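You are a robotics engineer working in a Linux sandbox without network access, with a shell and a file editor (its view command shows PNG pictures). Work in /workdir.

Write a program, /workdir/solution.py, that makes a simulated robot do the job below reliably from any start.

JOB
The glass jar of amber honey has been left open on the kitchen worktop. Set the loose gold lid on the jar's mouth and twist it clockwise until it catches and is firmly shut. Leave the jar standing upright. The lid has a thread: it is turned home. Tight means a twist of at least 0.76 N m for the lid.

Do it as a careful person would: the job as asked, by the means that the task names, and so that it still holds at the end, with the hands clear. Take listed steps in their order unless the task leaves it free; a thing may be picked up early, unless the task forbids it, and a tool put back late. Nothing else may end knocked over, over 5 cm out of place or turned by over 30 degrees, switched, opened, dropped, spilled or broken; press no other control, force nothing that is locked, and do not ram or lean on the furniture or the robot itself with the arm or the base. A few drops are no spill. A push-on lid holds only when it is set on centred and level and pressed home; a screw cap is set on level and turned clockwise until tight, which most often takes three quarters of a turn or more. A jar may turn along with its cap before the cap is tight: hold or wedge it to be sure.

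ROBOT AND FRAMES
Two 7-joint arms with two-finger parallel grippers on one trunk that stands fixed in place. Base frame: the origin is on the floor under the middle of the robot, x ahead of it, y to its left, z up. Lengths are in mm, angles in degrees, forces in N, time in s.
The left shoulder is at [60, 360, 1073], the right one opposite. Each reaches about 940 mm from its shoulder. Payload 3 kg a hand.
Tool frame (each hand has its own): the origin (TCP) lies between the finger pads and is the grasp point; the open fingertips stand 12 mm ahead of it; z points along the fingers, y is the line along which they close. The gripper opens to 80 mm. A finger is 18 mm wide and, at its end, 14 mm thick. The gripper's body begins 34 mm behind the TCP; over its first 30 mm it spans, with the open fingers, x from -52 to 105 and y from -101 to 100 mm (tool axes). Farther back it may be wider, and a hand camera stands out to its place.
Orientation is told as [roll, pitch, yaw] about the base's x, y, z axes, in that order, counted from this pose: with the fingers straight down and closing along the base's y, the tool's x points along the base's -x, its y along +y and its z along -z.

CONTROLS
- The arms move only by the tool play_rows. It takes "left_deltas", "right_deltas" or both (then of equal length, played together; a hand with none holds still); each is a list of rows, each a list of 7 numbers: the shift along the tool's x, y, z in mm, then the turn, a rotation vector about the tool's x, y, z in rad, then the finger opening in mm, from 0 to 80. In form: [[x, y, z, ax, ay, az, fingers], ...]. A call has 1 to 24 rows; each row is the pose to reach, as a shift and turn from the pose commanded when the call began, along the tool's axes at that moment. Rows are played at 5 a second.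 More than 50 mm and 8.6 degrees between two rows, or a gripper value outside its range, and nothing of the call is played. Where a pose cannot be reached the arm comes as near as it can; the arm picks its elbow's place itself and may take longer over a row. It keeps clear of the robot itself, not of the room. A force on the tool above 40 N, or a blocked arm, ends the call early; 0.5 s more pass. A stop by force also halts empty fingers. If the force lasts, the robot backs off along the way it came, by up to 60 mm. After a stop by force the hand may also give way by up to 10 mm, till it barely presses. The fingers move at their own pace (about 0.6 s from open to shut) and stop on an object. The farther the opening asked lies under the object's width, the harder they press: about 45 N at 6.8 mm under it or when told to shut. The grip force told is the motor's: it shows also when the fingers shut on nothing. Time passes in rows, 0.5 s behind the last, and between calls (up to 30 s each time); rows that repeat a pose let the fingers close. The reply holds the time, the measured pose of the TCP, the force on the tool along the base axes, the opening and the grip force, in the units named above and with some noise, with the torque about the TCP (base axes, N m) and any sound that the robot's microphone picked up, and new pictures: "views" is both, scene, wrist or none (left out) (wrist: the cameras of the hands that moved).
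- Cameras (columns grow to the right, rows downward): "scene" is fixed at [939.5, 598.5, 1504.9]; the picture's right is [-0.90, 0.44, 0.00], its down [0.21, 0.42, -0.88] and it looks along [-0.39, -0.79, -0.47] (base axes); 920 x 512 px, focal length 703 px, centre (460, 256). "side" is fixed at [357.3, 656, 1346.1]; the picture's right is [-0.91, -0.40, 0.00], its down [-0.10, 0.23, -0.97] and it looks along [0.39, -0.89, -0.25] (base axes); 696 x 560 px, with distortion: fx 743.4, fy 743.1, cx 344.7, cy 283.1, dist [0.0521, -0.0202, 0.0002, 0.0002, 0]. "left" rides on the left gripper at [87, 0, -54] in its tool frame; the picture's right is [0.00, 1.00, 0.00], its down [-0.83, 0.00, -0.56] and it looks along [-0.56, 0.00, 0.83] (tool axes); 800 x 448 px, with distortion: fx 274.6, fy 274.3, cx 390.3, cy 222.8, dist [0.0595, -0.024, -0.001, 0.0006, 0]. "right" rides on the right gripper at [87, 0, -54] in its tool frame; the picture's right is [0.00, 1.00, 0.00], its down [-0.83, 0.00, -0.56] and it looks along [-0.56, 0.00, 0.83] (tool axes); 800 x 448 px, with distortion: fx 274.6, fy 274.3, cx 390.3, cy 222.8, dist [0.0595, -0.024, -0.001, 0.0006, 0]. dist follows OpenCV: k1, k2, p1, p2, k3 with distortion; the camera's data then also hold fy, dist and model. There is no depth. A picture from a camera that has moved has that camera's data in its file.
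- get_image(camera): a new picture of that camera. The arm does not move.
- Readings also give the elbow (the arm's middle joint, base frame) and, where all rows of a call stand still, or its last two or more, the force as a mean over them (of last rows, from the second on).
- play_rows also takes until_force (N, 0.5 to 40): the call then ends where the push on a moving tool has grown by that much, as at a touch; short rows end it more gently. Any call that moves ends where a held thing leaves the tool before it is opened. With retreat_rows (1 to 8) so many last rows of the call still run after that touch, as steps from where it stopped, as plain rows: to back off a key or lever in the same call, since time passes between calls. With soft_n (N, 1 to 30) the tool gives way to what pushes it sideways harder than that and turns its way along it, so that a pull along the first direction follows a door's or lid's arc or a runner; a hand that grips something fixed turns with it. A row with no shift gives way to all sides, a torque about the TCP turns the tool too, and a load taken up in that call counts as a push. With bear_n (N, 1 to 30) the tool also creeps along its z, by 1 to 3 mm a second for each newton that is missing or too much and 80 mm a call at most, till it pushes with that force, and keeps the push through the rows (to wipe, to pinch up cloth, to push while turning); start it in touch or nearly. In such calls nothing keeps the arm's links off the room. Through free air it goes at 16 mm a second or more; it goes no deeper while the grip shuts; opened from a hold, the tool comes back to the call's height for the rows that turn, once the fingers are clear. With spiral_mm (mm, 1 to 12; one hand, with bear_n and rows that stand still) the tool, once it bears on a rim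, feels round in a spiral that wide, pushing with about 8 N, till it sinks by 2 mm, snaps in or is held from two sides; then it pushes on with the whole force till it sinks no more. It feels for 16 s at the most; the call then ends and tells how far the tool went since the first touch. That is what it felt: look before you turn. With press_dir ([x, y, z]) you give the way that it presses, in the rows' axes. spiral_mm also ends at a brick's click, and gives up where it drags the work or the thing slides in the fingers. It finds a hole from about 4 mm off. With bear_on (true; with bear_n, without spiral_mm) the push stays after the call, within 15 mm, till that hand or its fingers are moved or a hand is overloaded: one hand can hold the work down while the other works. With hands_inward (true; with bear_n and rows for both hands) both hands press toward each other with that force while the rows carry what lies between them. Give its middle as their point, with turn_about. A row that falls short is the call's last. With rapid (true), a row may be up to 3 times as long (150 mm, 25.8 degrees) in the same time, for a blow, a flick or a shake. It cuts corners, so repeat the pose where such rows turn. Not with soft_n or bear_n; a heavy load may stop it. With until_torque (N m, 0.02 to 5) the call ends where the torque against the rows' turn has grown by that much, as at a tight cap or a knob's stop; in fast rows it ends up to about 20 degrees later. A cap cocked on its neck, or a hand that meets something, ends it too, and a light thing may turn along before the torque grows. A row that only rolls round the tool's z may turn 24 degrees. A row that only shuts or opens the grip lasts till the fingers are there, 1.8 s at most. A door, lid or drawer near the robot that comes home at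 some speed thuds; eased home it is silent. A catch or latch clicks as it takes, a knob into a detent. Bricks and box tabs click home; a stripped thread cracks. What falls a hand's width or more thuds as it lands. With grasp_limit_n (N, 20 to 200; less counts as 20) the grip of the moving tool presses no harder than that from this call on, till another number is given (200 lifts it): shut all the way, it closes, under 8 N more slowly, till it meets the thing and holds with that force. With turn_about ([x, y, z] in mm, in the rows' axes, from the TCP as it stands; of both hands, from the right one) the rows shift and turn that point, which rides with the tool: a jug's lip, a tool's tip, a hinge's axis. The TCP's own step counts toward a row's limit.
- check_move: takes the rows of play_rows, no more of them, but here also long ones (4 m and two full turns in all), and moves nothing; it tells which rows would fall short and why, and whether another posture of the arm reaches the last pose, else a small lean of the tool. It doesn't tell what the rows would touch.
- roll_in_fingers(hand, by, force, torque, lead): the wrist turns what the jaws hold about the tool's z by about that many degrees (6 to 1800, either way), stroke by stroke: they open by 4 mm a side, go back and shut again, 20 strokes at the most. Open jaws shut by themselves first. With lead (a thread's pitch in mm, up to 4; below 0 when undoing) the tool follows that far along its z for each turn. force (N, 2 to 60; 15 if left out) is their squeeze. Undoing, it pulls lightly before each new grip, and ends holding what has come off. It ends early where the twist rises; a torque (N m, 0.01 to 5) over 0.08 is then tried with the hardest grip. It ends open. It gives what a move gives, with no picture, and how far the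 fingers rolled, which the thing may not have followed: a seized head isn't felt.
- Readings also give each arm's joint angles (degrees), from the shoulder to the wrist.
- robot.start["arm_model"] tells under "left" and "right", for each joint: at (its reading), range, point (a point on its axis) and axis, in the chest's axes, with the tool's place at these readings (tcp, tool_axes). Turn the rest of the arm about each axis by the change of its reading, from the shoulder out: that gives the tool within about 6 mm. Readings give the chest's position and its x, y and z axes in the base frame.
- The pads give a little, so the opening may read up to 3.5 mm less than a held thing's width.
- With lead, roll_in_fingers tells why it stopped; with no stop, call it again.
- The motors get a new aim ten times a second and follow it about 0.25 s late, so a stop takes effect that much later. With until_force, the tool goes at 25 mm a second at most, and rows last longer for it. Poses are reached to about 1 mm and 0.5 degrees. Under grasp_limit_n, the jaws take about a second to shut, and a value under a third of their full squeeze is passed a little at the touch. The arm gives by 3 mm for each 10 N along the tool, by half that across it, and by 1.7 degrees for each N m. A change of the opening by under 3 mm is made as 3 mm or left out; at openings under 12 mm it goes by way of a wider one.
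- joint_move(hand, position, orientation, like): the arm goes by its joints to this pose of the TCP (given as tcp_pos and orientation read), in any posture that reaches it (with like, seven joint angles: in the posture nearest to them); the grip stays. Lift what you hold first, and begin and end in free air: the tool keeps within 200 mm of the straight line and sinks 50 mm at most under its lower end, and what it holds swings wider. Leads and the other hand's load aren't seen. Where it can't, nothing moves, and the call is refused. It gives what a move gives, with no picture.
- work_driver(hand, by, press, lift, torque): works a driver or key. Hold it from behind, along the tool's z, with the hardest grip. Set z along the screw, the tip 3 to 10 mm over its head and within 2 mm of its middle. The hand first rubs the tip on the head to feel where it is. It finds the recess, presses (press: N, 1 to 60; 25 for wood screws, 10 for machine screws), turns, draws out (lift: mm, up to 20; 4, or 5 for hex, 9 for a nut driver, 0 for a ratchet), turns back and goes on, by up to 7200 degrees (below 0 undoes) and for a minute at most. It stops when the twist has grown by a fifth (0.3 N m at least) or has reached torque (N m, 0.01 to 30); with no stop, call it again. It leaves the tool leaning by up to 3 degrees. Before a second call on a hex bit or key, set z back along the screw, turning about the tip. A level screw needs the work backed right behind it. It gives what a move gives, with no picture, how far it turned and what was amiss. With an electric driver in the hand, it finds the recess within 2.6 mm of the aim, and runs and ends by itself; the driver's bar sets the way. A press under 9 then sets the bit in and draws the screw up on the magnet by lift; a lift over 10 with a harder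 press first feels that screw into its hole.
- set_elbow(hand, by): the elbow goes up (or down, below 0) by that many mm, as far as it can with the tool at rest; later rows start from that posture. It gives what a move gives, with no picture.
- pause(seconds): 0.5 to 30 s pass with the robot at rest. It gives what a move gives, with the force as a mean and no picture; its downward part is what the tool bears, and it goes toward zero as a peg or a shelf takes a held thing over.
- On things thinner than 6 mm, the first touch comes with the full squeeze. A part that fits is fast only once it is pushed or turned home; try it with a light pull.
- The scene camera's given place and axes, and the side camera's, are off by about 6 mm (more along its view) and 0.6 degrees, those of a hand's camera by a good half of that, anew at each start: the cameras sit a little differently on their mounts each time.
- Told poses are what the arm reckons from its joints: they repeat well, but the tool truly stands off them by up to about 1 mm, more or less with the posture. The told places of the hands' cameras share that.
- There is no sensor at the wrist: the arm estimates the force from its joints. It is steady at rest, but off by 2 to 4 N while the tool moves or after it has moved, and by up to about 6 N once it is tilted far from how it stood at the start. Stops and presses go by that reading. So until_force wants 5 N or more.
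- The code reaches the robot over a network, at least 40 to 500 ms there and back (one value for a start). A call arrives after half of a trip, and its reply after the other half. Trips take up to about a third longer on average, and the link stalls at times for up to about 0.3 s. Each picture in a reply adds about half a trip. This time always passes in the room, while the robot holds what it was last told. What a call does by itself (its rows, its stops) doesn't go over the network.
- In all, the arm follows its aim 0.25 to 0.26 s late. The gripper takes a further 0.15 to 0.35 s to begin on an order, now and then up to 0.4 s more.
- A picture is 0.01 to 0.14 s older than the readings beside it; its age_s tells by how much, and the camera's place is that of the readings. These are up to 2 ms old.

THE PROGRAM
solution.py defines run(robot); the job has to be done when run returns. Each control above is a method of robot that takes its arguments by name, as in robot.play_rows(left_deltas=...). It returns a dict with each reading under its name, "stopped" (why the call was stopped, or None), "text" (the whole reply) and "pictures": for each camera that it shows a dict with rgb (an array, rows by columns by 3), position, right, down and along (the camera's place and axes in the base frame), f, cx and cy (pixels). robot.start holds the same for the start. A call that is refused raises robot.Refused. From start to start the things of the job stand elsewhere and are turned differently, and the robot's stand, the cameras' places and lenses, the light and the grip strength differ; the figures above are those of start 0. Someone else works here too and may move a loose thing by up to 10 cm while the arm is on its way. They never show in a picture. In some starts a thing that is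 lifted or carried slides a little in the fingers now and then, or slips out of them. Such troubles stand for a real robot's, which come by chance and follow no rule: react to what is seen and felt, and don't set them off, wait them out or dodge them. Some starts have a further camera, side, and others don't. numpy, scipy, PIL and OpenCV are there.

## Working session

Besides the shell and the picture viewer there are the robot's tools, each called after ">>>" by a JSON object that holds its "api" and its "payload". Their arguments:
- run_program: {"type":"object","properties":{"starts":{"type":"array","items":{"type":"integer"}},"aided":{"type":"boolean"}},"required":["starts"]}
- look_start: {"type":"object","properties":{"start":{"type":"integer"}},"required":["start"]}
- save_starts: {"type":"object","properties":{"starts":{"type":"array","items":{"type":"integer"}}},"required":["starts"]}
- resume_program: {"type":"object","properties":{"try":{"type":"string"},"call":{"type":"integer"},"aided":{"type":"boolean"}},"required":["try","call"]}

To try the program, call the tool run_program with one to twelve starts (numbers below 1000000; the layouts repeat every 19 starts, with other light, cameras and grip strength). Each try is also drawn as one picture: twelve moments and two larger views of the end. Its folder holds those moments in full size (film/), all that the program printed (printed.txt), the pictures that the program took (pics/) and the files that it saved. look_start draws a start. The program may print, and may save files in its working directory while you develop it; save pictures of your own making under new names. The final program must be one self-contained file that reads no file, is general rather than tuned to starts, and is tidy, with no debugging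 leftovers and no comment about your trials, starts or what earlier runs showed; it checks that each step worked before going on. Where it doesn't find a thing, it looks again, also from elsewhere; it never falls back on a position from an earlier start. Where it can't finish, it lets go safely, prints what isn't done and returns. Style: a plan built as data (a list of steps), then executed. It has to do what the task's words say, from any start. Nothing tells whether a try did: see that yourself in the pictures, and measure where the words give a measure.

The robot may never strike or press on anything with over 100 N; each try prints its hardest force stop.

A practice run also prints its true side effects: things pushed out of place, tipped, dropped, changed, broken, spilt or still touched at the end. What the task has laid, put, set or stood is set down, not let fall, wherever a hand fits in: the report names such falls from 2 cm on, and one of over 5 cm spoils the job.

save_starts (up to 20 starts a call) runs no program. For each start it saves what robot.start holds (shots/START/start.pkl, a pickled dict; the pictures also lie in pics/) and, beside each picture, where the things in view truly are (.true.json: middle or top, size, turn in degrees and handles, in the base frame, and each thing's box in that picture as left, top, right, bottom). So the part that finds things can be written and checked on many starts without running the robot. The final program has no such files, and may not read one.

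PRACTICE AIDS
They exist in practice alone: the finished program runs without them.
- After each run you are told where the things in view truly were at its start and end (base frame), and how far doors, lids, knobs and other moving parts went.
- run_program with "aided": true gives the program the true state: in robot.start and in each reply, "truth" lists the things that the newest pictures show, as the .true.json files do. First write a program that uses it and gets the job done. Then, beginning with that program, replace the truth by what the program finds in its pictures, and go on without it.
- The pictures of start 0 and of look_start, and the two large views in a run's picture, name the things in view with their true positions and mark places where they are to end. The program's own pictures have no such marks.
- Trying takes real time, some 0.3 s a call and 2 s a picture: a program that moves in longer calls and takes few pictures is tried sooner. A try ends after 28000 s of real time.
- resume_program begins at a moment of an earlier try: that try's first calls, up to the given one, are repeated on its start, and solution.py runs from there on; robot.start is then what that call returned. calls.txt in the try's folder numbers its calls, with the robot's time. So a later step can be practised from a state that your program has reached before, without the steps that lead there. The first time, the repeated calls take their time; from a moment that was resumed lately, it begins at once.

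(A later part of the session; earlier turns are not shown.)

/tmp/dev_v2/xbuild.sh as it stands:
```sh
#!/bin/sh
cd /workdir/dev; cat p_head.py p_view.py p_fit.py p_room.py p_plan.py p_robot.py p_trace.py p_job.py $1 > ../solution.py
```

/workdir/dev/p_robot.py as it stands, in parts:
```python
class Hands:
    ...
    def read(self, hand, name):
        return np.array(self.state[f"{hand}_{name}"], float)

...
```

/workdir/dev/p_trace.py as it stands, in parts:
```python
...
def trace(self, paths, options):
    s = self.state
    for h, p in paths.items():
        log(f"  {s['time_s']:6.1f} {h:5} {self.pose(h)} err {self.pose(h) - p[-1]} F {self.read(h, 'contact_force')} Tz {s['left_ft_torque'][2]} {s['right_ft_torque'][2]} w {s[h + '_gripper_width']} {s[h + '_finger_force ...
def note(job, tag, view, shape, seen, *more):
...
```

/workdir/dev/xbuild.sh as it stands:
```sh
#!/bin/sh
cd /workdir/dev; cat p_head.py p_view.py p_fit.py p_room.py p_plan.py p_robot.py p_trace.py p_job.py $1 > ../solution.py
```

>>> {"api": "run_program", "payload": {"starts": [7,6,5,18,1,9,10], "aided": true}}

```text
start 7: the program ran to its end; ended at 335 s after 150 calls; force stops 0; side effects: none; picture: runs/021_start7/film.png
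truly, at the start (base frame, mm): honey jar middle [705.0, -181.0, 958.0], turned -12.0 degrees; lid middle [838.0, 230.0, 1111.0], turned -100.0 degrees; shelf stable milk carton middle [838.0, 230.0, 1011.0], turned -100.0 degrees; lid middle [768.0, 40.0, 917.0], turned 90.0 degrees
truly, at the end (base frame, mm): honey jar middle [673.0, -97.0, 958.0], turned -21.0 degrees; lid middle [673.0, -97.0, 1003.0], turned -172.0 degrees; lid middle [838.0, 230.0, 1111.0], turned -100.0 degrees; shelf stable milk carton middle [838.0, 230.0, 1011.0], turned -100.0 degrees
truly, parts that move: kettle lid turns from 0 (shut) to 82 (open) degrees: -0 at the start, -0 to -0 on the way, -0 at the end; kettle switch turns from 0 (shut) to 14 (open) degrees: 0 at the start, 0 to 0 on the way, 0 at the end; kitchen unit cupboard door turns from 0 (shut) to 94 (open) degrees: 0 at the start, 0 to 0 on the way, 0 at the end
Could not choose where to work: injected lid move.
Could not bring the jar within reach of both hands: the move was stopped: stopped in row 11 (right hand): the held thing left the tool; the commanded pose is now the measured one.
The jar stands upright, and its lid is shut with a twist of 1.23 N m.

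start 6: the program ran to its end; ended at 255 s after 124 calls; force stops 0; side effects: none; picture: runs/021_start6/film.png
truly, at the start (base frame, mm): honey jar middle [823.0, 55.0, 958.0], turned 103.0 degrees; lid middle [838.0, 230.0, 1111.0], turned -100.0 degrees; shelf stable milk carton middle [838.0, 230.0, 1011.0], turned -100.0 degrees; lid middle [730.0, -2.0, 917.0], turned 90.0 degrees
truly, at the end (base frame, mm): honey jar middle [704.0, 19.0, 958.0], turned 103.0 degrees; lid middle [838.0, 230.0, 1111.0], turned -100.0 degrees; shelf stable milk carton middle [838.0, 230.0, 1011.0], turned -100.0 degrees; lid middle [704.0, 19.0, 1003.0], turned -170.0 degrees
truly, parts that move: kettle lid turns from 0 (shut) to 82 (open) degrees: -0 at the start, -0 to -0 on the way, -0 at the end; kettle switch turns from 0 (shut) to 14 (open) degrees: 0 at the start, 0 to 0 on the way, 0 at the end; kitchen unit cupboard door turns from 0 (shut) to 94 (open) degrees: 0 at the start, 0 to 0 on the way, 0 at the end
Could not choose where to work: injected lid move.
The jar stands upright, and its lid is shut with a twist of 1.30 N m.

start 5: the program ran to its end; ended at 167 s after 101 calls; force stops 0; side effects: none; picture: runs/021_start5/film.png
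truly, at the start (base frame, mm): honey jar middle [600.0, -65.0, 958.0], turned 179.0 degrees; lid middle [738.0, 230.0, 1111.0], turned -100.0 degrees; wall cupboard light button middle [833.0, 400.0, 1406.0], slid to -0.0 (shut 0.0, open 2.0); shelf stable milk carton middle [738.0, 230.0, 1011.0], turned -100.0 degrees; tumbler middle [719.0, -330.0, 956.0], turned 90.0 degrees; lid middle [847.0, -270.0, 1030.0], turned -80.0 degrees; lid middle [499.0, 40.0, 917.0], turned 90.0 degrees; kettle lid middle [928.0, 65.0, 1125.0], turned to -0.0 degrees (shut 0.0, open 82.0); cocoa tin middle [847.0, -270.0, 973.0], turned -80.0 degrees
truly, at the end (base frame, mm): honey jar middle [603.0, -64.0, 958.0], turned 178.0 degrees; lid middle [738.0, 230.0, 1111.0], turned -100.0 degrees; lid middle [603.0, -64.0, 1003.0], turned -177.0 degrees; shelf stable milk carton middle [738.0, 230.0, 1011.0], turned -100.0 degrees; tumbler middle [719.0, -330.0, 956.0], turned 90.0 degrees; lid middle [847.0, -270.0, 1030.0], turned -80.0 degrees; cocoa tin middle [847.0, -270.0, 973.0], turned -80.0 degrees; wall cupboard light button middle [833.0, 400.0, 1406.0], slid to -0.0 (shut 0.0, open 2.0)
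truly, parts that move: wall cupboard light button slides from 0 (shut) to 2 (open) mm: -0 at the start, -0 to -0 on the way, -0 at the end; kettle lid turns from 0 (shut) to 82 (open) degrees: -0 at the start, -0 to -0 on the way, -0 at the end; kettle switch turns from 0 (shut) to 14 (open) degrees: 0 at the start, 0 to 0 on the way, 0 at the end; kitchen unit cupboard door turns from 0 (shut) to 94 (open) degrees: 0 at the start, 0 to 0 on the way, 0 at the end
The jar stands upright, and its lid is shut with a twist of 1.17 N m.

start 18: the program ran to its end; ended at 247 s after 115 calls; force stops 0; side effects: none; picture: runs/021_start18/film.png
truly, at the start (base frame, mm): honey jar middle [626.0, -100.0, 958.0], turned 106.0 degrees; lid middle [738.0, 230.0, 1111.0], turned -100.0 degrees; shelf stable milk carton middle [738.0, 230.0, 1011.0], turned -100.0 degrees; lid middle [531.0, 40.0, 917.0], turned 90.0 degrees; wall cupboard light button middle [833.0, 400.0, 1406.0], slid to -0.0 (shut 0.0, open 2.0); lid middle [879.0, -270.0, 1030.0], turned -80.0 degrees; tumbler middle [751.0, -330.0, 956.0], turned 90.0 degrees; kettle lid middle [928.0, 65.0, 1125.0], turned to -0.0 degrees (shut 0.0, open 82.0); cocoa tin middle [879.0, -270.0, 973.0], turned -80.0 degrees
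truly, at the end (base frame, mm): honey jar middle [607.0, -101.0, 958.0], turned 104.0 degrees; lid middle [607.0, -101.0, 1003.0], turned -179.0 degrees; lid middle [738.0, 230.0, 1111.0], turned -100.0 degrees; shelf stable milk carton middle [738.0, 230.0, 1011.0], turned -100.0 degrees; tumbler middle [751.0, -330.0, 956.0], turned 90.0 degrees; lid middle [879.0, -270.0, 1030.0], turned -80.0 degrees; wall cupboard light button middle [833.0, 400.0, 1406.0], slid to -0.0 (shut 0.0, open 2.0)
truly, parts that move: wall cupboard light button slides from 0 (shut) to 2 (open) mm: -0 at the start, -0 to -0 on the way, -0 at the end; kettle lid turns from 0 (shut) to 82 (open) degrees: -0 at the start, -0 to -0 on the way, -0 at the end; kettle switch turns from 0 (shut) to 14 (open) degrees: 0 at the start, 0 to 0 on the way, 0 at the end; kitchen unit cupboard door turns from 0 (shut) to 94 (open) degrees: 0 at the start, 0 to 0 on the way, 0 at the end
Could not bring the jar within reach of both hands: the move was stopped: stopped in row 8 (right hand): the held thing left the tool; the commanded pose is now the measured one.
The jar stands upright, and its lid is shut with a twist of 1.34 N m.

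start 1: the program ran to its end; ended at 307 s after 177 calls; force stops 0; side effects: none; picture: runs/021_start1/film.png
truly, at the start (base frame, mm): honey jar middle [726.0, -59.0, 958.0], turned -179.0 degrees; lid middle [838.0, 230.0, 1111.0], turned -100.0 degrees; shelf stable milk carton middle [838.0, 230.0, 1011.0], turned -100.0 degrees; lid middle [730.0, 106.0, 917.0], turned 90.0 degrees; kettle lid middle [1029.0, 65.0, 1125.0], turned to -0.0 degrees (shut 0.0, open 82.0); kettle switch middle [931.0, 12.0, 948.0], turned to 0.0 degrees (shut 0.0, open 14.0)
truly, at the end (base frame, mm): honey jar middle [726.0, -56.0, 958.0], turned 173.0 degrees; lid middle [838.0, 230.0, 1111.0], turned -100.0 degrees; lid middle [726.0, -56.0, 1003.0], turned 132.0 degrees; shelf stable milk carton middle [838.0, 230.0, 1011.0], turned -100.0 degrees; tumbler middle [950.0, -264.0, 956.0], turned 90.0 degrees
truly, parts that move: kettle lid turns from 0 (shut) to 82 (open) degrees: -0 at the start, -0 to -0 on the way, -0 at the end; kettle switch turns from 0 (shut) to 14 (open) degrees: 0 at the start, 0 to 0 on the way, 0 at the end
Could not turn the lid until it catches: injected.
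The jar stands upright, and its lid is shut with a twist of 1.23 N m.

start 9: the program ran to its end; ended at 245 s after 124 calls; force stops 0; side effects: none; picture: runs/021_start9/film.png
truly, at the start (base frame, mm): honey jar middle [798.0, -79.0, 958.0], turned 23.0 degrees; lid middle [888.0, 230.0, 1111.0], turned -100.0 degrees; shelf stable milk carton middle [888.0, 230.0, 1011.0], turned -100.0 degrees; lid middle [662.0, 40.0, 917.0], turned 90.0 degrees
truly, at the end (base frame, mm): honey jar middle [697.0, -70.0, 958.0], turned 20.0 degrees; lid middle [697.0, -70.0, 1003.0], turned -174.0 degrees; lid middle [888.0, 230.0, 1111.0], turned -100.0 degrees; shelf stable milk carton middle [888.0, 230.0, 1011.0], turned -100.0 degrees; tumbler middle [882.0, -330.0, 956.0], turned 90.0 degrees; lid middle [1010.0, -270.0, 1030.0], turned -80.0 degrees; cocoa tin middle [1010.0, -270.0, 973.0], turned -80.0 degrees
truly, parts that move: kettle lid turns from 0 (shut) to 82 (open) degrees: -0 at the start, -0 to -0 on the way, -0 at the end; kettle switch turns from 0 (shut) to 14 (open) degrees: 0 at the start, 0 to 0 on the way, 0 at the end; kitchen unit cupboard door turns from 0 (shut) to 94 (open) degrees: 0 at the start, 0 to 0 on the way, 0 at the end
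Could not bring the lid over the jar: injected drop.
The jar stands upright, and its lid is shut with a twist of 1.14 N m.

start 10: the program ran to its end; ended at 338 s after 167 calls; force stops 1, the hardest at 40 N; side effects: none; picture: runs/021_start10/film.png
truly, at the start (base frame, mm): honey jar middle [757.0, -52.0, 958.0], turned 19.0 degrees; lid middle [838.0, 230.0, 1111.0], turned -100.0 degrees; shelf stable milk carton middle [838.0, 230.0, 1011.0], turned -100.0 degrees; lid middle [786.0, 40.0, 917.0], turned 90.0 degrees
truly, at the end (base frame, mm): honey jar middle [675.0, -99.0, 958.0], turned 18.0 degrees; lid middle [838.0, 230.0, 1111.0], turned -100.0 degrees; shelf stable milk carton middle [838.0, 230.0, 1011.0], turned -100.0 degrees; lid middle [786.0, 40.0, 917.0], turned 90.0 degrees
truly, parts that move: wall cupboard light button slides from 0 (shut) to 2 (open) mm: -0 at the start, -0 to -0 on the way, -0 at the end; kettle lid turns from 0 (shut) to 82 (open) degrees: -0 at the start, -0 to -0 on the way, -0 at the end; kettle switch turns from 0 (shut) to 14 (open) degrees: 0 at the start, 0 to 0 on the way, 0 at the end
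Could not bring the jar within reach of both hands: the jar is not where it should be.
Could not bring the lid over the jar: the lid has been moved.
Could not hold the jar: the move was stopped: stopped in row 5 (right hand): the arm was blocked; the commanded pose is now the measured one.
Could not hold the jar: the move was stopped: stopped in row 2 (right hand): the arm was blocked; the commanded pose is now the measured one.
Could not hold the jar: the move was stopped: stopped in row 3 (right hand): the arm was blocked; the commanded pose is now the measured one.
Could not take the hands clear: the move was stopped: stopped in row 6 (right hand): the arm was blocked; the commanded pose is now the measured one.
Could not take the hands clear: the move was stopped: stopped in row 3 (right hand): the arm was blocked; the commanded pose is now the measured one.
Could not take the hands clear: the move was stopped: stopped in row 3 (right hand): the arm was blocked (hand on something outside); the commanded pose is now the measured one.
Could not take the hands clear: the move was stopped: stopped in row 3 (right hand): the force on the tool passed its limit at 40 N (the readings are from after the stop); the commanded pose is now the measured one.
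Could not hold the jar: the move was stopped: stopped in row 3 (right hand): the arm was blocked (forearm on something outside); the commanded pose is now the measured one.
Could not take the hands clear: the move was stopped: stopped in row 5 (right hand): the arm was blocked; the commanded pose is now the measured one.
Could not take the hands clear: the move was stopped: stopped in row 3 (right hand): the arm was blocked; the commanded pose is now the measured one.
Not done: take the hands clear; survey the worktop; find the jar and the lid; choose where to work; bring the lid within reach of the left hand; bring the jar within reach of both hands; hold the jar; bring the lid over the jar; set the lid on the mouth; see that the lid sits level; turn the lid until it catches; tighten the lid; let go of the jar; see that the shut jar stands.
```

```bash
cd /workdir/runs/021_start10; grep -vE "^  +[0-9.]+ left" trace.txt | cut -c1-250 | awk '/== hold the jar/{p=1} p' | head -90
```

```text
== hold the jar
   101.9 right [ 606.  -183.5 1155.8  -95.   -81.8] err [-61.7   0.4  46.1   0.    0.2] F [-2.   2.   1.7] Tz 0.07 -0.09 w 80.1 0.1 
   103.2 right [ 667.6 -184.9 1108.9  -95.   -81.9] err [-0.1 -1.  -0.8 -0.   0.1] F [-0.8  1.6  1.5] Tz 0.17 0.04 w 80.1 0.0 
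  SEE see jar [ 673.8 -100.8  909.7] sure 0.79 err [-0.2 -1.8 -0.3] tilt 0 yaw 18.0 jaryaw 18.0 axis [0. 0.] rel [-1.2 -0.8  0. ]
   105.2 right [ 668.1 -183.6  971.5  -95.1  -81.9] err [ 0.4  0.3  0.  -0.1  0.1] F [-0.9  1.   3.2] Tz 0.04 0.23 w 80.1 0.1 
  SEE see jar [675.  -99.9 909.7] sure 0.61 err [ 1.  -0.9 -0.3] tilt 0 yaw 18.0 jaryaw 18.0 axis [0. 0.] rel [-0.   0.1  0. ]
   109.6 right [ 672.8 -118.9  963.2  -95.1  -82.1] err [-0.5  0.7  0.8 -0.1 -0.1] F [-0.3 -0.1  1.3] Tz -0.03 0.11 w 80.1 0.0 
  SEE see jar's [ 674.8 -100.3  909.7] sure 0.99 err [ 0.8 -1.3 -0.3] tilt 0 yaw 18.0 jaryaw 18.0 axis [0. 0.] rel [-0.2 -0.4  0.1]
   111.4 right [ 674.2 -105.9  959.7  -95.   -81.8] err [-0.2 -0.6 -0.7 -0.   0.2] F [-1.3  0.7  1.5] Tz 0.04 0.17 w 80.1 0.1 
   113.0 right [ 674.  -105.8  959.8  -95.1  -81.8] err [-0.2  0.1  0.1 -0.1  0. ] F [-1.4  0.   0.9] Tz 0.04 0.04 w 68.9 35.5 
  SEE see jar's [ 675.6 -101.1  910. ] sure 0.96 err [ 0.6 -2.1  0. ] tilt 0 yaw 18.0 jaryaw 18.0 axis [0. 0.] rel [ 0.7 -0.7  0.3]
== bring the lid over the jar
  SEE see lid [787.5  41.3 909.7] sure 0.84 err [ 1.5  1.3 -0.3] tilt 0 yaw 90.0 jaryaw 18.0 axis [0. 0.] rel [111.9 142.4  -0.3]
Could not bring the lid over the jar: the lid has been moved
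== take the hands clear
   122.2 right [ 674.5 -105.8  959.8  -95.   -81.8] err [0.  0.  0.  0.1 0. ] F [-0.8  1.2  1.5] Tz 0.08 0.26 w 79.8 0.0 
   127.8 right [ 575.3 -227.7 1180.   -16.6  -15.6] err [  0.3  22.3   0.3 -41.6 -35.6] F [-1.   2.3  0.3] Tz 0.08 -0.21 w 79.8 0.0 
   130.3 right [ 575.1 -250.6 1179.3   24.8   20.2] err [ 0.1 -0.6 -0.4 -0.2  0.2] F [-0.8  1.4  0.6] Tz -0.06 -0.02 w 79.8 0.0 
== survey the worktop
   132.5 right [ 499.4 -169.2 1250.3    0.3   10. ] err [-0.6  0.8  0.3  0.3  0. ] F [-1.5  0.1 -1.3] Tz 0.05 0.15 w 79.8 0.0 
   138.0 right [ 698.5 -271.2 1209.6   84.8    0.1] err [ 0.5 -1.2 -1.1 -0.2  0.1] F [-0.4  0.7 -0.6] Tz 0.08 -0.09 w 79.8 0.0 
   142.8 right [ 739.5 -149.7 1206.4  195.   -35.1] err [-0.5  0.3  0.7  0.  -0.1] F [-1.2 -0.1  1.1] Tz 0.23 -0.02 w 79.8 0.0 
   148.8 right [ 607.  -256.2 1185.1   42.7   14. ] err [39.  -6.2  9.4 17.7 -6. ] F [-0.2  0.  -0.4] Tz 0.21 0.12 w 79.8 0.1 
   150.4 right [ 567.5 -250.3 1176.    25.3   20.1] err [-0.5 -0.3  0.3  0.3  0.1] F [-0.2  0.  -0.1] Tz 0.11 0.15 w 79.8 0.0 
survey 909.6528536083632 575.0 {'left': array([ 1.9, -0.3,  2.3, -0. , -0.2,  0.1]), 'right': array([ 4.5,  2.6, -3.1, -0.5,  0. ,  0.4])}
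== find the jar and the lid
  SEE find jar [ 675.2 -100.2  909.7] sure 0.69 err [ 0.2 -1.2 -0.3] tilt 0 yaw 18.0 jaryaw 18.0 axis [0. 0.] rel 
  SEE find lid [790.   39.  909.7] sure 0.89 err [ 4.  -1.  -0.3] tilt 0 yaw 90.0 jaryaw 18.0 axis [0. 0.] rel 
== choose where to work
layout Layout(lid_carry=None, jar_carry=None, hold=array([ 674.7, -105.1,  960.3,  -95. ,  -82. ]), pick=array([790. ,  39. , 927.2,   0. ,  22. ]))
== bring the lid within reach of the left hand
== bring the jar within reach of both hands
== hold the jar
   169.6 right [ 605.2 -183.5 1157.6  -95.1  -82. ] err [-62.6   0.6  47.9  -0.1  -0. ] F [-0.2  1.   0.8] Tz 0.11 0.22 w 79.8 0.0 
   170.9 right [ 668.2 -184.2 1108.8  -94.9  -82.1] err [ 0.4 -0.1 -0.9  0.1 -0.1] F [-2.   3.2  2. ] Tz 0.15 -0.02 w 79.8 0.1 
  SEE see jar [ 675.3 -101.   909.7] sure 0.83 err [ 0.3 -2.  -0.3] tilt 0 yaw 18.0 jaryaw 18.0 axis [0. 0.] rel [ 0.1 -0.8  0. ]
   TEXT ['the right forearm leant on something, up to 27 N']
   172.9 right [ 668.  -183.   982.3  -94.8  -82.1] err [ 0.2  1.1 10.8  0.2 -0.1] F [0.  2.3 2.3] Tz 0.04 0.28 w 79.8 0.0 stopped in row 5 (right hand): the arm was blocked; the commanded pose is now the measured
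Could not hold the jar: the move was stopped: stopped in row 5 (right hand): the arm was blocked; the commanded pose is now the measured one
== take the hands clear
   TEXT ['the right forearm leant on something, up to 6 N']
   173.8 right [ 668.  -183.1  982.1  -94.9  -82.1] err [ 0.  -0.1 -0.2 -0.1 -0. ] F [0.1 2.4 2.2] Tz 0.03 0.29 w 79.8 0.1 
   TEXT ['the right forearm leant on something, up to 6 N']
   180.0 right [ 574.9 -230.6 1178.8  -11.4  -11.1] err [ -0.1  19.4  -0.9 -36.4 -31.1] F [-1.1  2.   0.2] Tz 0.12 0.09 w 79.8 0.1 
   182.3 right [ 574.8 -249.9 1179.9   25.    20.4] err [-0.2  0.1  0.2 -0.   0.4] F [-0.1  0.4  0.1] Tz -0.05 -0.01 w 79.8 0.0 
== survey the worktop
   184.5 right [ 500.5 -169.4 1249.5   -0.1    9.9] err [ 0.5  0.6 -0.5 -0.1 -0.1] F [-0.5  0.7 -0.5] Tz 0.03 0.04 w 79.8 0.2 
   190.2 right [ 699.7 -200.1 1211.1   84.9   -0.3] err [-0.3 -0.1 -0.3 -0.1 -0.3] F [0.4 0.1 0.2] Tz 0.17 -0.02 w 79.8 0.1 
   195.1 right [ 810.1 -149.6 1207.8  195.2  -35.3] err [ 0.1  0.4  1.4  0.2 -0.3] F [-1.4  0.4 -0.7] Tz 0.23 0.04 w 79.8 0.1 
   201.2 right [ 608.7 -235.2 1187.1   42.8   14. ] err [38.7 14.8 10.7 17.8 -6. ] F [ 0.6  0.1 -0.7] Tz 0.18 0.09 w 79.8 0.0 
   202.7 right [ 570.4 -250.1 1175.8   25.    20. ] err [ 0.4 -0.1 -0.6  0.  -0. ] F [1.1 1.2 0.7] Tz 0.23 -0.04 w 79.8 0.0 
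survey 909.7111331867395 575.0 {'left': array([ 1.9, -0.2,  2.4, -0. , -0.2,  0.1]), 'right': array([ 4.5,  2.6, -2.9, -0.5,  0.1,  0.4])}
== find the jar and the lid
  SEE find jar [ 675.1 -100.   909.7] sure 0.74 err [ 0.1 -1.  -0.3] tilt 0 yaw 18.0 jaryaw 18.0 axis [0. 0.] rel 
  SEE find lid [786.6  37.  909.7] sure 0.84 err [ 0.6 -3.  -0.3] tilt 0 yaw 90.0 jaryaw 18.0 axis [0. 0.] rel 
== choose where to work
layout Layout(lid_carry=None, jar_carry=None, hold=array([ 674.7, -105. ,  960.4,  -95. ,  -82. ]), pick=array([786.6,  37. , 927.2, -15. ,  22. ]))
== bring the lid within reach of the left hand
== bring the jar within reach of both hands
== hold the jar
   221.9 right [ 605.5 -184.  1157.1  -94.7  -82. ] err [-62.3  -0.1  47.4   0.3  -0. ] F [-0.5  1.   2. ] Tz 0.25 -0.14 w 79.8 0.1 
   223.2 right [ 667.7 -183.7 1109.8  -95.1  -82. ] err [-0.1  0.2  0.1 -0.1  0. ] F [-1.6  1.9  0.2] Tz -0.06 -0.01 w 79.8 0.0 
  SEE see jar [ 675.  -101.   909.7] sure 0.79 err [ 0.  -2.  -0.3] tilt 0 yaw 18.0 jaryaw 18.0 axis [0. 0.] rel [-0.1 -1.   0. ]
   TEXT ['the right forearm leant on something, up to 22 N']
   225.4 right [ 667.2 -182.9 1089.6  -95.   -82. ] err [ -0.6   1.  118.1   0.   -0. ] F [-1.2  0.4  2.1] Tz 0.11 -0.05 w 79.8 0.0 stopped in row 2 (right hand): the arm was blocked; the commanded pose is now the measured
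Could not hold the jar: the move was stopped: stopped in row 2 (right hand): the arm was blocked; the commanded pose is now the measured one
== take the hands clear
   227.0 right [ 667.8 -182.2 1088.9  -94.9  -82. ] err [ 0.6  0.7 -0.7  0.1  0. ] F [-1.3  0.4  2.2] Tz 0.13 0.01 w 79.8 0.0 
   232.5 right [ 575.  -239.1 1179.2    4.3    2.3] err [  0.   10.9  -0.5 -20.7 -17.7] F [ 0.3  2.  -1. ] Tz 0.19 0.04 w 79.8 0.0 
   234.2 right [ 574.8 -250.2 1180.4   24.7   20. ] err [-0.2 -0.2  0.7 -0.3  0. ] F [-0.4  1.3  1.1] Tz 0.02 0.03 w 79.8 0.1 
== survey the worktop
   236.4 right [ 499.6 -169.1 1249.8    0.1   10. ] err [-0.4  0.9 -0.2  0.1  0. ] F [-0.1 -0.1 -0.6] Tz 0.0 -0.04 w 79.8 0.1 
   241.9 right [ 700.6 -235.2 1210.6   85.     0. ] err [ 0.6 -0.2 -0.6  0.   0. ] F [-0.1  1.  -0.5] Tz 0.01 0.08 w 79.8 0.0 
   246.7 right [ 774.7 -149.6 1206.9  195.1  -35.3] err [-0.3  0.4  0.7  0.1 -0.3] F [-1.3  0.1 -0.2] Tz 0.25 0.07 w 79.8 0.2 
   252.7 right [ 609.2 -246.1 1186.8   42.6   13.9] err [39.2  3.9 10.6 17.6 -6.1] F [-0.6  1.5  1. ] Tz 0.06 0.01 w 79.8 0.0 
   254.2 right [ 569.7 -249.6 1176.5   25.4   20.1] err [-0.3  0.4  0.3  0.4  0.1] F [ 0.2 -0.5 -0.1] Tz 0.31 0.11 w 79.8 0.0 
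survey 909.6398123362504 575.0 {'left': array([ 1.9, -0.3,  2.4, -0. , -0.2,  0.1]), 'right': array([ 4.4,  2.7, -3.1, -0.5,  0. ,  0.4])}
== find the jar and the lid
  SEE find jar [ 675.2 -100.2  909.6] sure 0.72 err [ 0.2 -1.2 -0.4] tilt 0 yaw 18.0 jaryaw 18.0 axis [0. 0.] rel 
  SEE find lid [789.4  38.5 909.6] sure 0.91 err [ 3.4 -1.5 -0.4] tilt 0 yaw 90.0 jaryaw 18.0 axis [0. 0.] rel 
== choose where to work
layout Layout(lid_carry=None, jar_carry=None, hold=array([ 674.8, -105.1,  960.3,  -95. ,  -82. ]), pick=array([789.4,  38.5, 927.1,   0. ,  22. ]))
== bring the lid within reach of the left hand
== bring the jar within reach of both hands
== hold the jar
   273.2 right [ 606.4 -184.1 1156.   -95.1  -82. ] err [-61.5  -0.   46.4  -0.1  -0. ] F [-1.   1.7  2.5] Tz 0.21 0.07 w 79.8 0.0 
   TEXT ['the right forearm leant on something, up to 32 N']
   274.6 right [ 661.7 -184.9 1114.5  -95.1  -81.9] err [-6.2 -0.8  4.9 -0.1  0.1] F [-1.1  1.9  1.6] Tz 0.33 0.05 w 79.8 0.1 stopped in row 3 (right hand): the arm was blocked; the commanded pose is now the measured
Could not hold the jar: the move was stopped: stopped in row 3 (right hand): the arm was blocked; the commanded pose is now the measured one
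== take the hands clear
```

View /workdir/runs/021_start10/film.png

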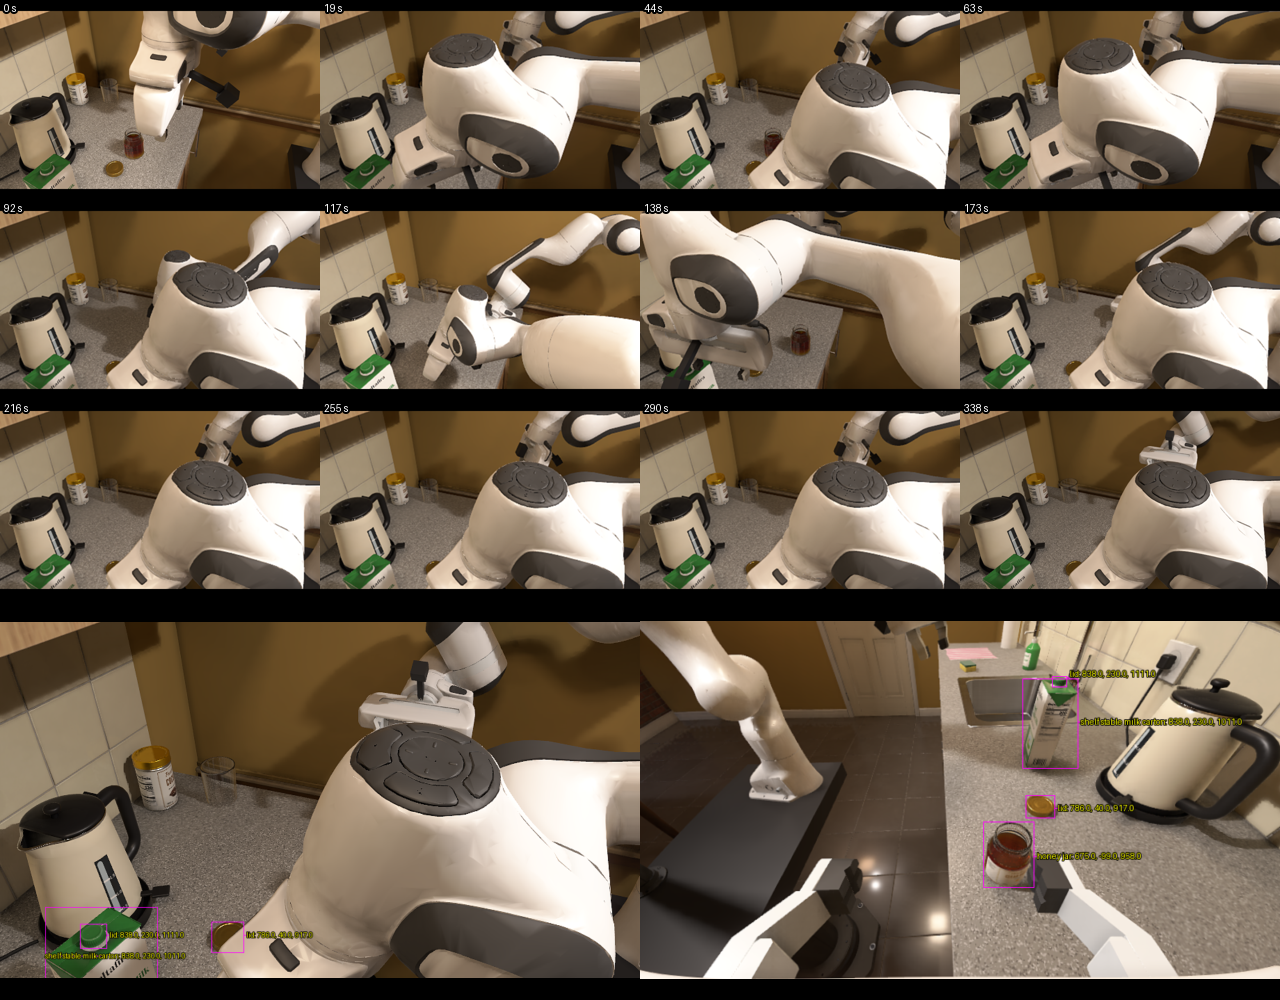

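```bash
cd /workdir/dev; python3 - <<'E'
s=open('p_trace.py').read()
s=s.replace("""{s[h + '_finger_force']} {""","""{s[h + '_finger_force']} E {np.round(self.read(h, 'elbow')).astype(int)} J {np.round(self.read(h, 'joint angles')).astype(int)} {""")
open('p_trace.py','w').write(s)
E
./xbuild.sh x_fault.py; cat kin.py | head -60; for r in 7 6 5 18 1 9; do echo "## $r"; grep -E "SEE see lid|Could|TEXT|spiral|== set" ../runs/021_start$r/trace.txt | cut -c1-170; done
```

```text
class Kin:
    def __init__(s, start, h):
        m = start['arm_model'][h]; C = np.array(start['chest axes'], float).T; c = np.array(start['chest position'], float)
        s.q0 = np.radians(m['at']); s.lim = np.radians(m['range'])
        s.pt = np.array(m['point']) @ C.T + c; s.ax = np.array(m['axis']) @ C.T; s.ax /= np.linalg.norm(s.ax, axis=1)[:, None]
        s.tcp = C @ np.array(m['tcp']) + c; s.Q = C @ np.array(m['tool_axes']).T
    def fk(s, q):
        R = np.eye(3); t = np.zeros(3); P = []; A = []
        for i in range(7):
            p = R @ s.pt[i] + t; a = R @ s.ax[i]; P.append(p); A.append(a)
            M = cv2.Rodrigues(a * (q[i] - s.q0[i]))[0]
            R = M @ R; t = M @ (t - p) + p
        return R @ s.tcp + t, R @ s.Q, np.array(P), np.array(A)
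    def ik(s, p, Q, q, n=60, margin=np.radians(3)):
        q = np.array(q, float)
        for _ in range(n):
            x, R, P, A = s.fk(q)
            e = np.r_[(p - x) / 300, cv2.Rodrigues(Q @ R.T)[0].ravel()]
            if np.linalg.norm(e) < 1e-3: return q
            J = np.vstack([np.cross(A, x - P).T / 300, A.T])
            dq = J.T @ np.linalg.solve(J @ J.T + 1e-3 * np.eye(6), e)
            q = np.clip(q + dq * min(1, 0.4 / abs(dq).max()), s.lim[:, 0] + margin, s.lim[:, 1] - margin)
        return None
def side(az, pitch):
    "fingers toward azimuth az, camera up, pitched down"
    return tool(az - 180, -(90 - pitch))
## 7
  SEE see lid [768.2  40.2 909.3] sure 0.85 err [ 0.2  0.2 -0.7] tilt 0 yaw 90.0 jaryaw -12.0 axis [0. 0.] rel [ 63.3 222.6   0. ]
Could not choose where to work: injected lid move
  SEE see lid [696.9 -28.1 909.1] sure 0.9 err [ 0.9 -0.1 -0.9] tilt 0 yaw 90.0 jaryaw -12.0 axis [0. 0.] rel [ -8.2 154.2   0. ]
Could not bring the jar within reach of both hands: the move was stopped: stopped in row 11 (right hand): the held thing left the tool; the commanded pose is now the meas
  SEE see lid [653.  119.8 909.1] sure 0.84 err [ 1.  -0.2 -0.9] tilt 0 yaw 90.0 jaryaw -15.0 axis [0. 0.] rel [-19.7 220.1  -0.9]
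== set the lid on the mouth
  SEE see lid [ 672.2  -99.9 1018.2] sure 0.96 err [ 0.2 -0.9 -0.8] tilt 0 yaw 95.0 jaryaw -15.0 axis [0.1 0.4] rel [ -0.5   0.4 108.2]
  SEE see lid [ 672.9 -100.2 1009. ] sure 0.93 err [-0.1 -1.2 -1. ] tilt 0 yaw 95.0 jaryaw -15.0 axis [0.4 1.2] rel [ 0.2  0.1 99. ]
  SEE see lid [ 673.6  -97.9 1004.9] sure 0.79 err [0.6 1.1 1.9] tilt 5 yaw 95.0 jaryaw -15.0 axis [2.1 0. ] rel [ 0.9  2.5 94.9]
  SEE see lid [ 672.8 -100.3 1010.8] sure 0.91 err [-0.2 -1.3  2.8] tilt 5 yaw 95.0 jaryaw -15.0 axis [ 1.2 -3. ] rel [  0.1   0.1 100.9]
  SEE see lid [ 672.9 -100.7 1008.5] sure 0.9 err [-0.1 -0.7 -0.5] tilt 2 yaw 95.0 jaryaw -15.0 axis [ 0.9 -0.1] rel [ 0.1 -0.3 98.6]
  SEE see lid [ 672.7 -100.7 1002.7] sure 0.89 err [-0.3 -0.7 -1.3] tilt 0 yaw 95.0 jaryaw -15.0 axis [0.3 0.8] rel [ 0.  -0.3 92.8]
  SEE see lid [673.  -99.5 996.9] sure 0.93 err [ 0.  -0.5 -1.1] tilt 0 yaw 95.0 jaryaw -15.0 axis [0.1 0.8] rel [ 0.3  0.8 86.9]
   TEXT ["left hand out of reach, approached as far as the arm can: row 1 (row 1: the arm can't take that pose from this posture; short by 0.0 mm and 3.0 degrees)"]
  SEE see lid [673.3 -98.5 994.4] sure 0.94 err [ 0.3 -0.5 -0.6] tilt 1 yaw -172.0 jaryaw -21.0 axis [ 0.4 -0.2] rel [ 0.5  1.9 84.4]
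## 6
  SEE see lid [732.5  -0.7 910. ] sure 0.9 err [ 2.5  1.3 -0. ] tilt 0 yaw 90.0 jaryaw 103.0 axis [0. 0.] rel [-91.6 -55.8   0. ]
Could not choose where to work: injected lid move
  SEE see lid [732.3 -72.1 909.6] sure 0.78 err [ 0.3  1.9 -0.4] tilt 0 yaw 90.0 jaryaw 103.0 axis [0. 0.] rel [ -92.  -126.9    0. ]
  SEE see lid [656.5 118.3 909.6] sure 0.87 err [ 1.5 -1.7 -0.4] tilt 0 yaw 91.0 jaryaw 103.0 axis [0. 0.] rel [-49.   99.2   0.9]
== set the lid on the mouth
  SEE see lid [ 705.6   24.2 1017.5] sure 0.84 err [ 1.6  1.2 -1.5] tilt 1 yaw 92.0 jaryaw 103.0 axis [-1.3  0.2] rel [  0.    5.1 108.8]
  SEE see lid [ 705.2   18.5 1007.5] sure 0.88 err [ 1.2  1.5 -1.5] tilt 1 yaw 92.0 jaryaw 103.0 axis [-1.   1.5] rel [-0.4 -0.6 98.8]
  SEE see lid [ 705.6   19.3 1007.7] sure 0.88 err [ 1.6  1.3 -1.3] tilt 1 yaw 92.0 jaryaw 103.0 axis [-1.5  1. ] rel [ 0.1  0.1 99. ]
  SEE see lid [705.5  19.2 996.3] sure 0.92 err [ 1.5  1.2 -1.7] tilt 0 yaw 92.0 jaryaw 103.0 axis [-0.8 -0.1] rel [-0.1  0.  87.6]
  SEE see lid [705.9  19.6 996.4] sure 0.93 err [ 1.9  1.6 -1.6] tilt 0 yaw 92.0 jaryaw 103.0 axis [0.6 1.2] rel [ 0.4  0.5 87.7]
  SEE see lid [705.8  21.1 993.4] sure 0.93 err [ 1.8  2.1 -2.6] tilt 0 yaw -170.0 jaryaw 102.0 axis [0.3 1.3] rel [ 0.2  1.9 84.7]
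## 5
  SEE see lid [498.9  39.8 910.2] sure 0.7 err [-0.1 -0.2  0.2] tilt 0 yaw 90.0 jaryaw 179.0 axis [0. 0.] rel [-106.5  104.2    0.4]
== set the lid on the mouth
  SEE see lid [ 607.4  -64.1 1016.2] sure 0.91 err [ 1.4 -1.1 -0.8] tilt 0 yaw 85.0 jaryaw 179.0 axis [-0.6  0.9] rel [  2.    0.3 106.5]
  SEE see lid [ 605.6  -63.9 1009.3] sure 0.98 err [ 1.6 -0.9 -0.7] tilt 0 yaw 85.0 jaryaw 179.0 axis [-0.3  1.4] rel [ 0.2  0.5 99.5]
  SEE see lid [ 605.8  -64.7 1008.8] sure 0.97 err [ 1.8 -0.7 -0.2] tilt 1 yaw 85.0 jaryaw 179.0 axis [-0.6  1.1] rel [ 0.4 -0.3 99. ]
  SEE see lid [ 606.1  -64.5 1005.2] sure 0.95 err [ 2.1 -0.5 -0.8] tilt 0 yaw 85.0 jaryaw 179.0 axis [0.2 1.5] rel [ 0.7 -0.  95.4]
  SEE see lid [ 605.7  -64.9 1011.2] sure 0.98 err [ 1.7 -0.9 -0.8] tilt 0 yaw 85.0 jaryaw 179.0 axis [-0.3  1.4] rel [  0.3  -0.4 101.5]
  SEE see lid [ 605.1  -63.5 1008.6] sure 0.97 err [ 2.1 -0.5 -0.4] tilt 1 yaw 85.0 jaryaw 179.0 axis [-0.4  1.2] rel [-0.3  0.9 98.9]
  SEE see lid [ 605.3  -64.7 1008.7] sure 0.96 err [ 1.3 -0.7 -0.3] tilt 0 yaw 85.0 jaryaw 179.0 axis [0.1 1.7] rel [-0.1 -0.3 98.9]
  SEE see lid [ 605.1  -64.5 1005.3] sure 0.97 err [ 2.1 -0.5 -0.7] tilt 0 yaw 85.0 jaryaw 179.0 axis [-0.1  1.8] rel [-0.3 -0.1 95.6]
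  SEE see lid [ 604.9  -64.8 1010.6] sure 0.97 err [ 1.9 -0.8 -0.4] tilt 1 yaw 85.0 jaryaw 179.0 axis [-0.4  1.4] rel [ -0.5  -0.3 100.8]
  SEE see lid [ 605.9  -65.  1008.9] sure 0.97 err [ 1.9 -1.  -0.1] tilt 1 yaw 85.0 jaryaw 179.0 axis [-0.2  1.8] rel [ 0.5 -0.6 99.2]
  SEE see lid [ 606.   -64.  1008.9] sure 0.99 err [ 2.  -1.  -0.1] tilt 1 yaw 85.0 jaryaw 179.0 axis [-0.4  1.6] rel [ 0.6  0.4 99.1]
  SEE see lid [ 604.9  -63.9 1008.9] sure 0.98 err [ 1.9 -0.9 -0.1] tilt 1 yaw 85.0 jaryaw 179.0 axis [-0.4  1.6] rel [-0.5  0.5 99.1]
  SEE see lid [ 605.   -63.8 1008.8] sure 0.98 err [ 2.  -0.8 -0.2] tilt 1 yaw 85.0 jaryaw 179.0 axis [-0.3  1.5] rel [-0.4  0.6 99. ]
  SEE see lid [ 606.1  -64.7 1005.3] sure 0.97 err [ 2.1 -0.7 -0.7] tilt 1 yaw 85.0 jaryaw 179.0 axis [-0.1  1.6] rel [ 0.7 -0.2 95.6]
   TEXT ['the left tool went since the first touch: [-2.3, -0.5, -7.7]']
  SEE see lid [603.4 -65.2 997.3] sure 0.93 err [ 1.4 -0.2 -0.7] tilt 0 yaw 85.0 jaryaw 179.0 axis [0.4 1.2] rel [-2.  -0.8 87.6]
  SEE see lid [603.4 -65.2 997.2] sure 0.93 err [ 1.4 -0.2 -0.8] tilt 0 yaw 85.0 jaryaw 179.0 axis [0.5 1. ] rel [-1.9 -0.8 87.4]
  SEE see lid [605.  -64.2 994.2] sure 0.92 err [ 2.  -0.2 -1.8] tilt 0 yaw -177.0 jaryaw 178.0 axis [0.6 0.8] rel [-0.4  0.2 84.4]
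## 18
Could not bring the jar within reach of both hands: the move was stopped: stopped in row 8 (right hand): the held thing left the tool; the commanded pose is now the measu
  SEE see lid [530.6  40.5 910.2] sure 0.85 err [-0.4  0.5  0.2] tilt 0 yaw 90.0 jaryaw 105.0 axis [0. 0.] rel [-76.8 146.9   0.9]
== set the lid on the mouth
  SEE see lid [ 609.3 -107.  1017. ] sure 0.86 err [ 1.3 -1.  -1. ] tilt 0 yaw 85.0 jaryaw 105.0 axis [0.6 0.7] rel [  2.   -0.6 107.7]
  SEE see lid [ 607.7 -106.1 1008.6] sure 0.9 err [ 0.7 -1.1 -1.4] tilt 0 yaw 85.0 jaryaw 105.0 axis [0.5 1. ] rel [ 0.3  0.3 99.3]
  SEE see lid [ 607.9 -106.  1004.9] sure 0.9 err [ 0.9 -1.  -1.1] tilt 0 yaw 85.0 jaryaw 105.0 axis [0.6 1. ] rel [ 0.6  0.4 95.5]
  SEE see lid [ 607.5 -106.8 1010.7] sure 0.92 err [ 0.5 -0.8 -1.3] tilt 0 yaw 85.0 jaryaw 105.0 axis [0.5 1. ] rel [  0.2  -0.4 101.4]
  SEE see lid [ 607.6 -106.4 1008. ] sure 0.91 err [ 0.6 -0.4 -1. ] tilt 0 yaw 85.0 jaryaw 105.0 axis [0.5 1. ] rel [ 0.2  0.  98.6]
  SEE see lid [ 607.9 -106.2 1004.8] sure 0.9 err [ 0.9 -0.2 -1.2] tilt 1 yaw 85.0 jaryaw 105.0 axis [0.7 0.7] rel [ 0.6  0.2 95.5]
  SEE see lid [ 607.7 -106.4 1010.7] sure 0.9 err [ 0.7 -0.4 -0.3] tilt 1 yaw 85.0 jaryaw 105.0 axis [0.5 0.7] rel [  0.3  -0.  101.4]
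  SEE see lid [ 607.2 -106.2 1007.8] sure 0.9 err [ 1.2 -1.2 -0.2] tilt 1 yaw 85.0 jaryaw 105.0 axis [0.6 0.7] rel [-0.2  0.2 98.4]
  SEE see lid [ 607.6 -106.1 1004.8] sure 0.9 err [ 0.6 -1.1 -1.2] tilt 1 yaw 85.0 jaryaw 105.0 axis [0.6 0.7] rel [ 0.2  0.3 95.5]
   TEXT ['the left tool went since the first touch: [-2.0, 3.7, -3.7]']
  SEE see lid [ 607.   -99.  1001.1] sure 0.85 err [2.  2.  4.1] tilt 9 yaw 84.0 jaryaw 105.0 axis [ 2.  -4.4] rel [-0.4  7.4 91.8]
  SEE see lid [ 607.3 -100.9  997.1] sure 0.93 err [ 1.3  0.1 -0.9] tilt 1 yaw 84.0 jaryaw 105.0 axis [-0.   0.7] rel [-0.1  5.5 87.8]
  SEE see lid [ 608.3 -101.4  994.1] sure 0.95 err [ 1.3 -0.4 -1.9] tilt 0 yaw -179.0 jaryaw 104.0 axis [0.4 0.8] rel [ 0.9  5.  84.8]
## 1
  SEE see lid [732.1 106.7 909.2] sure 0.84 err [ 2.1  0.7 -0.8] tilt 0 yaw 90.0 jaryaw -179.0 axis [0. 0.] rel [  5.2 167.7   0.1]
== set the lid on the mouth
  SEE see lid [ 726.5  -60.9 1017. ] sure 0.86 err [ 0.5 -0.9  0. ] tilt 3 yaw 42.0 jaryaw -179.0 axis [-1.6  2.3] rel [ -0.4   0.1 107.9]
  SEE see lid [ 726.7  -60.6 1008.4] sure 0.92 err [ 0.7 -1.6 -0.6] tilt 1 yaw 42.0 jaryaw -179.0 axis [-0.3  0.4] rel [-0.2  0.4 99.3]
  SEE see lid [726.9 -60.4 997.4] sure 0.88 err [ 0.9 -1.4 -0.6] tilt 0 yaw 42.0 jaryaw -179.0 axis [-0.3  0. ] rel [ 0.1  0.6 88.3]
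  SEE see lid [727.2 -60.2 997.7] sure 0.89 err [ 1.2 -1.2 -0.3] tilt 0 yaw 42.0 jaryaw -179.0 axis [0.1 0.2] rel [ 0.3  0.8 88.6]
Could not turn the lid until it catches: injected
  SEE see lid [726.6 -59.6 996.3] sure 0.87 err [ 0.6 -0.6 -1.7] tilt 0 yaw -28.0 jaryaw -180.0 axis [-0.4  0.9] rel [-0.   1.  87.3]
  SEE see lid [727.  -59.5 996.5] sure 0.88 err [-0.  -0.5 -1.5] tilt 0 yaw -29.0 jaryaw -180.0 axis [-0.1  0.9] rel [ 0.3  0.1 87.5]
  SEE see lid [729.9 -60.3 995.3] sure 0.87 err [ 2.9 -1.3 -2.7] tilt 0 yaw -29.0 jaryaw -180.0 axis [0. 0.] rel [ 2.9 -0.8 86.3]
== set the lid on the mouth
  SEE see lid [727.1 -60.5 996.5] sure 0.89 err [ 0.1 -1.5 -1.5] tilt 0 yaw -29.0 jaryaw -180.0 axis [-0.4  0.2] rel [ 0.1 -1.  87.5]
  SEE see lid [727.3 -60.5 996.6] sure 0.89 err [ 0.3 -1.5 -1.4] tilt 0 yaw -29.0 jaryaw -180.0 axis [-0.1  0.5] rel [ 0.3 -1.  87.6]
  SEE see lid [726.9 -56.5 994.5] sure 0.89 err [ 0.9 -0.5 -1.5] tilt 0 yaw 132.0 jaryaw 173.0 axis [0.9 1.3] rel [-0.1  3.  85.5]
## 9
  SEE see lid [661.8  38.5 911. ] sure 0.84 err [-0.2 -1.5  1. ] tilt 0 yaw 90.0 jaryaw 23.0 axis [0. 0.] rel [-34.3 109.7   2.3]
   TEXT ['heard: thud']
Could not bring the lid over the jar: injected drop
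  SEE see lid [669.8  37.9 910.7] sure 0.88 err [ 0.8 -1.1  0.7] tilt 0 yaw 91.0 jaryaw 23.0 axis [0. 0.] rel [-27.2 108.9   1.7]
== set the lid on the mouth
  SEE see lid [ 695.7  -69.2 1015.7] sure 0.9 err [-0.3  0.8 -1.3] tilt 1 yaw 91.0 jaryaw 23.0 axis [-1.4  0.1] rel [ -1.3   1.9 106.7]
  SEE see lid [ 697.   -70.6 1008.3] sure 0.9 err [ 0.   0.4 -1.7] tilt 1 yaw 91.0 jaryaw 23.0 axis [-0.9  1.1] rel [ 0.   0.4 99.3]
  SEE see lid [696.7 -71.  996.6] sure 0.9 err [-0.3  0.  -1.4] tilt 0 yaw 91.0 jaryaw 23.0 axis [-1.1  0.1] rel [-0.4  0.  87.6]
  SEE see lid [697.1 -70.9 996.4] sure 0.93 err [ 1.1  0.1 -1.6] tilt 0 yaw 91.0 jaryaw 23.0 axis [0.3 0.1] rel [ 0.1  0.2 87.5]
  SEE see lid [697.1 -69.1 993.5] sure 0.94 err [ 1.1  0.9 -2.5] tilt 0 yaw -174.0 jaryaw 20.0 axis [0.7 0.6] rel [ 0.   1.9 84.5]
```

>>> {"api": "run_program", "payload": {"starts": [10], "aided": true}}

```text
start 10: the program ran to its end; ended at 223 s after 124 calls; force stops 0; side effects: none; picture: runs/022_start10/film.png
truly, at the start (base frame, mm): honey jar middle [757.0, -52.0, 958.0], turned 19.0 degrees; lid middle [838.0, 230.0, 1111.0], turned -100.0 degrees; shelf stable milk carton middle [838.0, 230.0, 1011.0], turned -100.0 degrees; lid middle [786.0, 40.0, 917.0], turned 90.0 degrees
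truly, at the end (base frame, mm): honey jar middle [675.0, -100.0, 958.0], turned 18.0 degrees; lid middle [838.0, 230.0, 1111.0], turned -100.0 degrees; shelf stable milk carton middle [838.0, 230.0, 1011.0], turned -100.0 degrees; lid middle [786.0, 40.0, 917.0], turned 90.0 degrees
truly, parts that move: wall cupboard light button slides from 0 (shut) to 2 (open) mm: -0 at the start, -0 to -0 on the way, -0 at the end; kettle lid turns from 0 (shut) to 82 (open) degrees: -0 at the start, -0 to -0 on the way, -0 at the end; kettle switch turns from 0 (shut) to 14 (open) degrees: 0 at the start, 0 to 0 on the way, 0 at the end
Could not bring the jar within reach of both hands: the jar is not where it should be.
Could not bring the lid over the jar: the lid has been moved.
Could not hold the jar: the move was stopped: stopped in row 5 (right hand): the arm was blocked; the commanded pose is now the measured one.
Could not hold the jar: the move was stopped: stopped in row 2 (right hand): the arm was blocked (forearm on something outside); the commanded pose is now the measured one.
Could not take the hands clear: the move was stopped: stopped in row 6 (right hand): the arm was blocked; the commanded pose is now the measured one.
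Could not take the hands clear: the move was stopped: stopped in row 3 (right hand): the arm was blocked; the commanded pose is now the measured one.
Could not take the hands clear: the move was stopped: stopped in row 2 (right hand): the arm was blocked; the commanded pose is now the measured one.
Could not take the hands clear: the move was stopped: stopped in row 3 (right hand): the arm was blocked (hand on something outside); the commanded pose is now the measured one.
Could not take the hands clear: the move was stopped: stopped in row 3 (right hand): the arm was blocked; the commanded pose is now the measured one.
Could not take the hands clear: the move was stopped: stopped in row 3 (right hand): the arm was blocked; the commanded pose is now the measured one.
Not done: take the hands clear; survey the worktop; find the jar and the lid; choose where to work; bring the lid within reach of the left hand; bring the jar within reach of both hands; hold the jar; bring the lid over the jar; set the lid on the mouth; see that the lid sits level; turn the lid until it catches; tighten the lid; let go of the jar; see that the shut jar stands.
```

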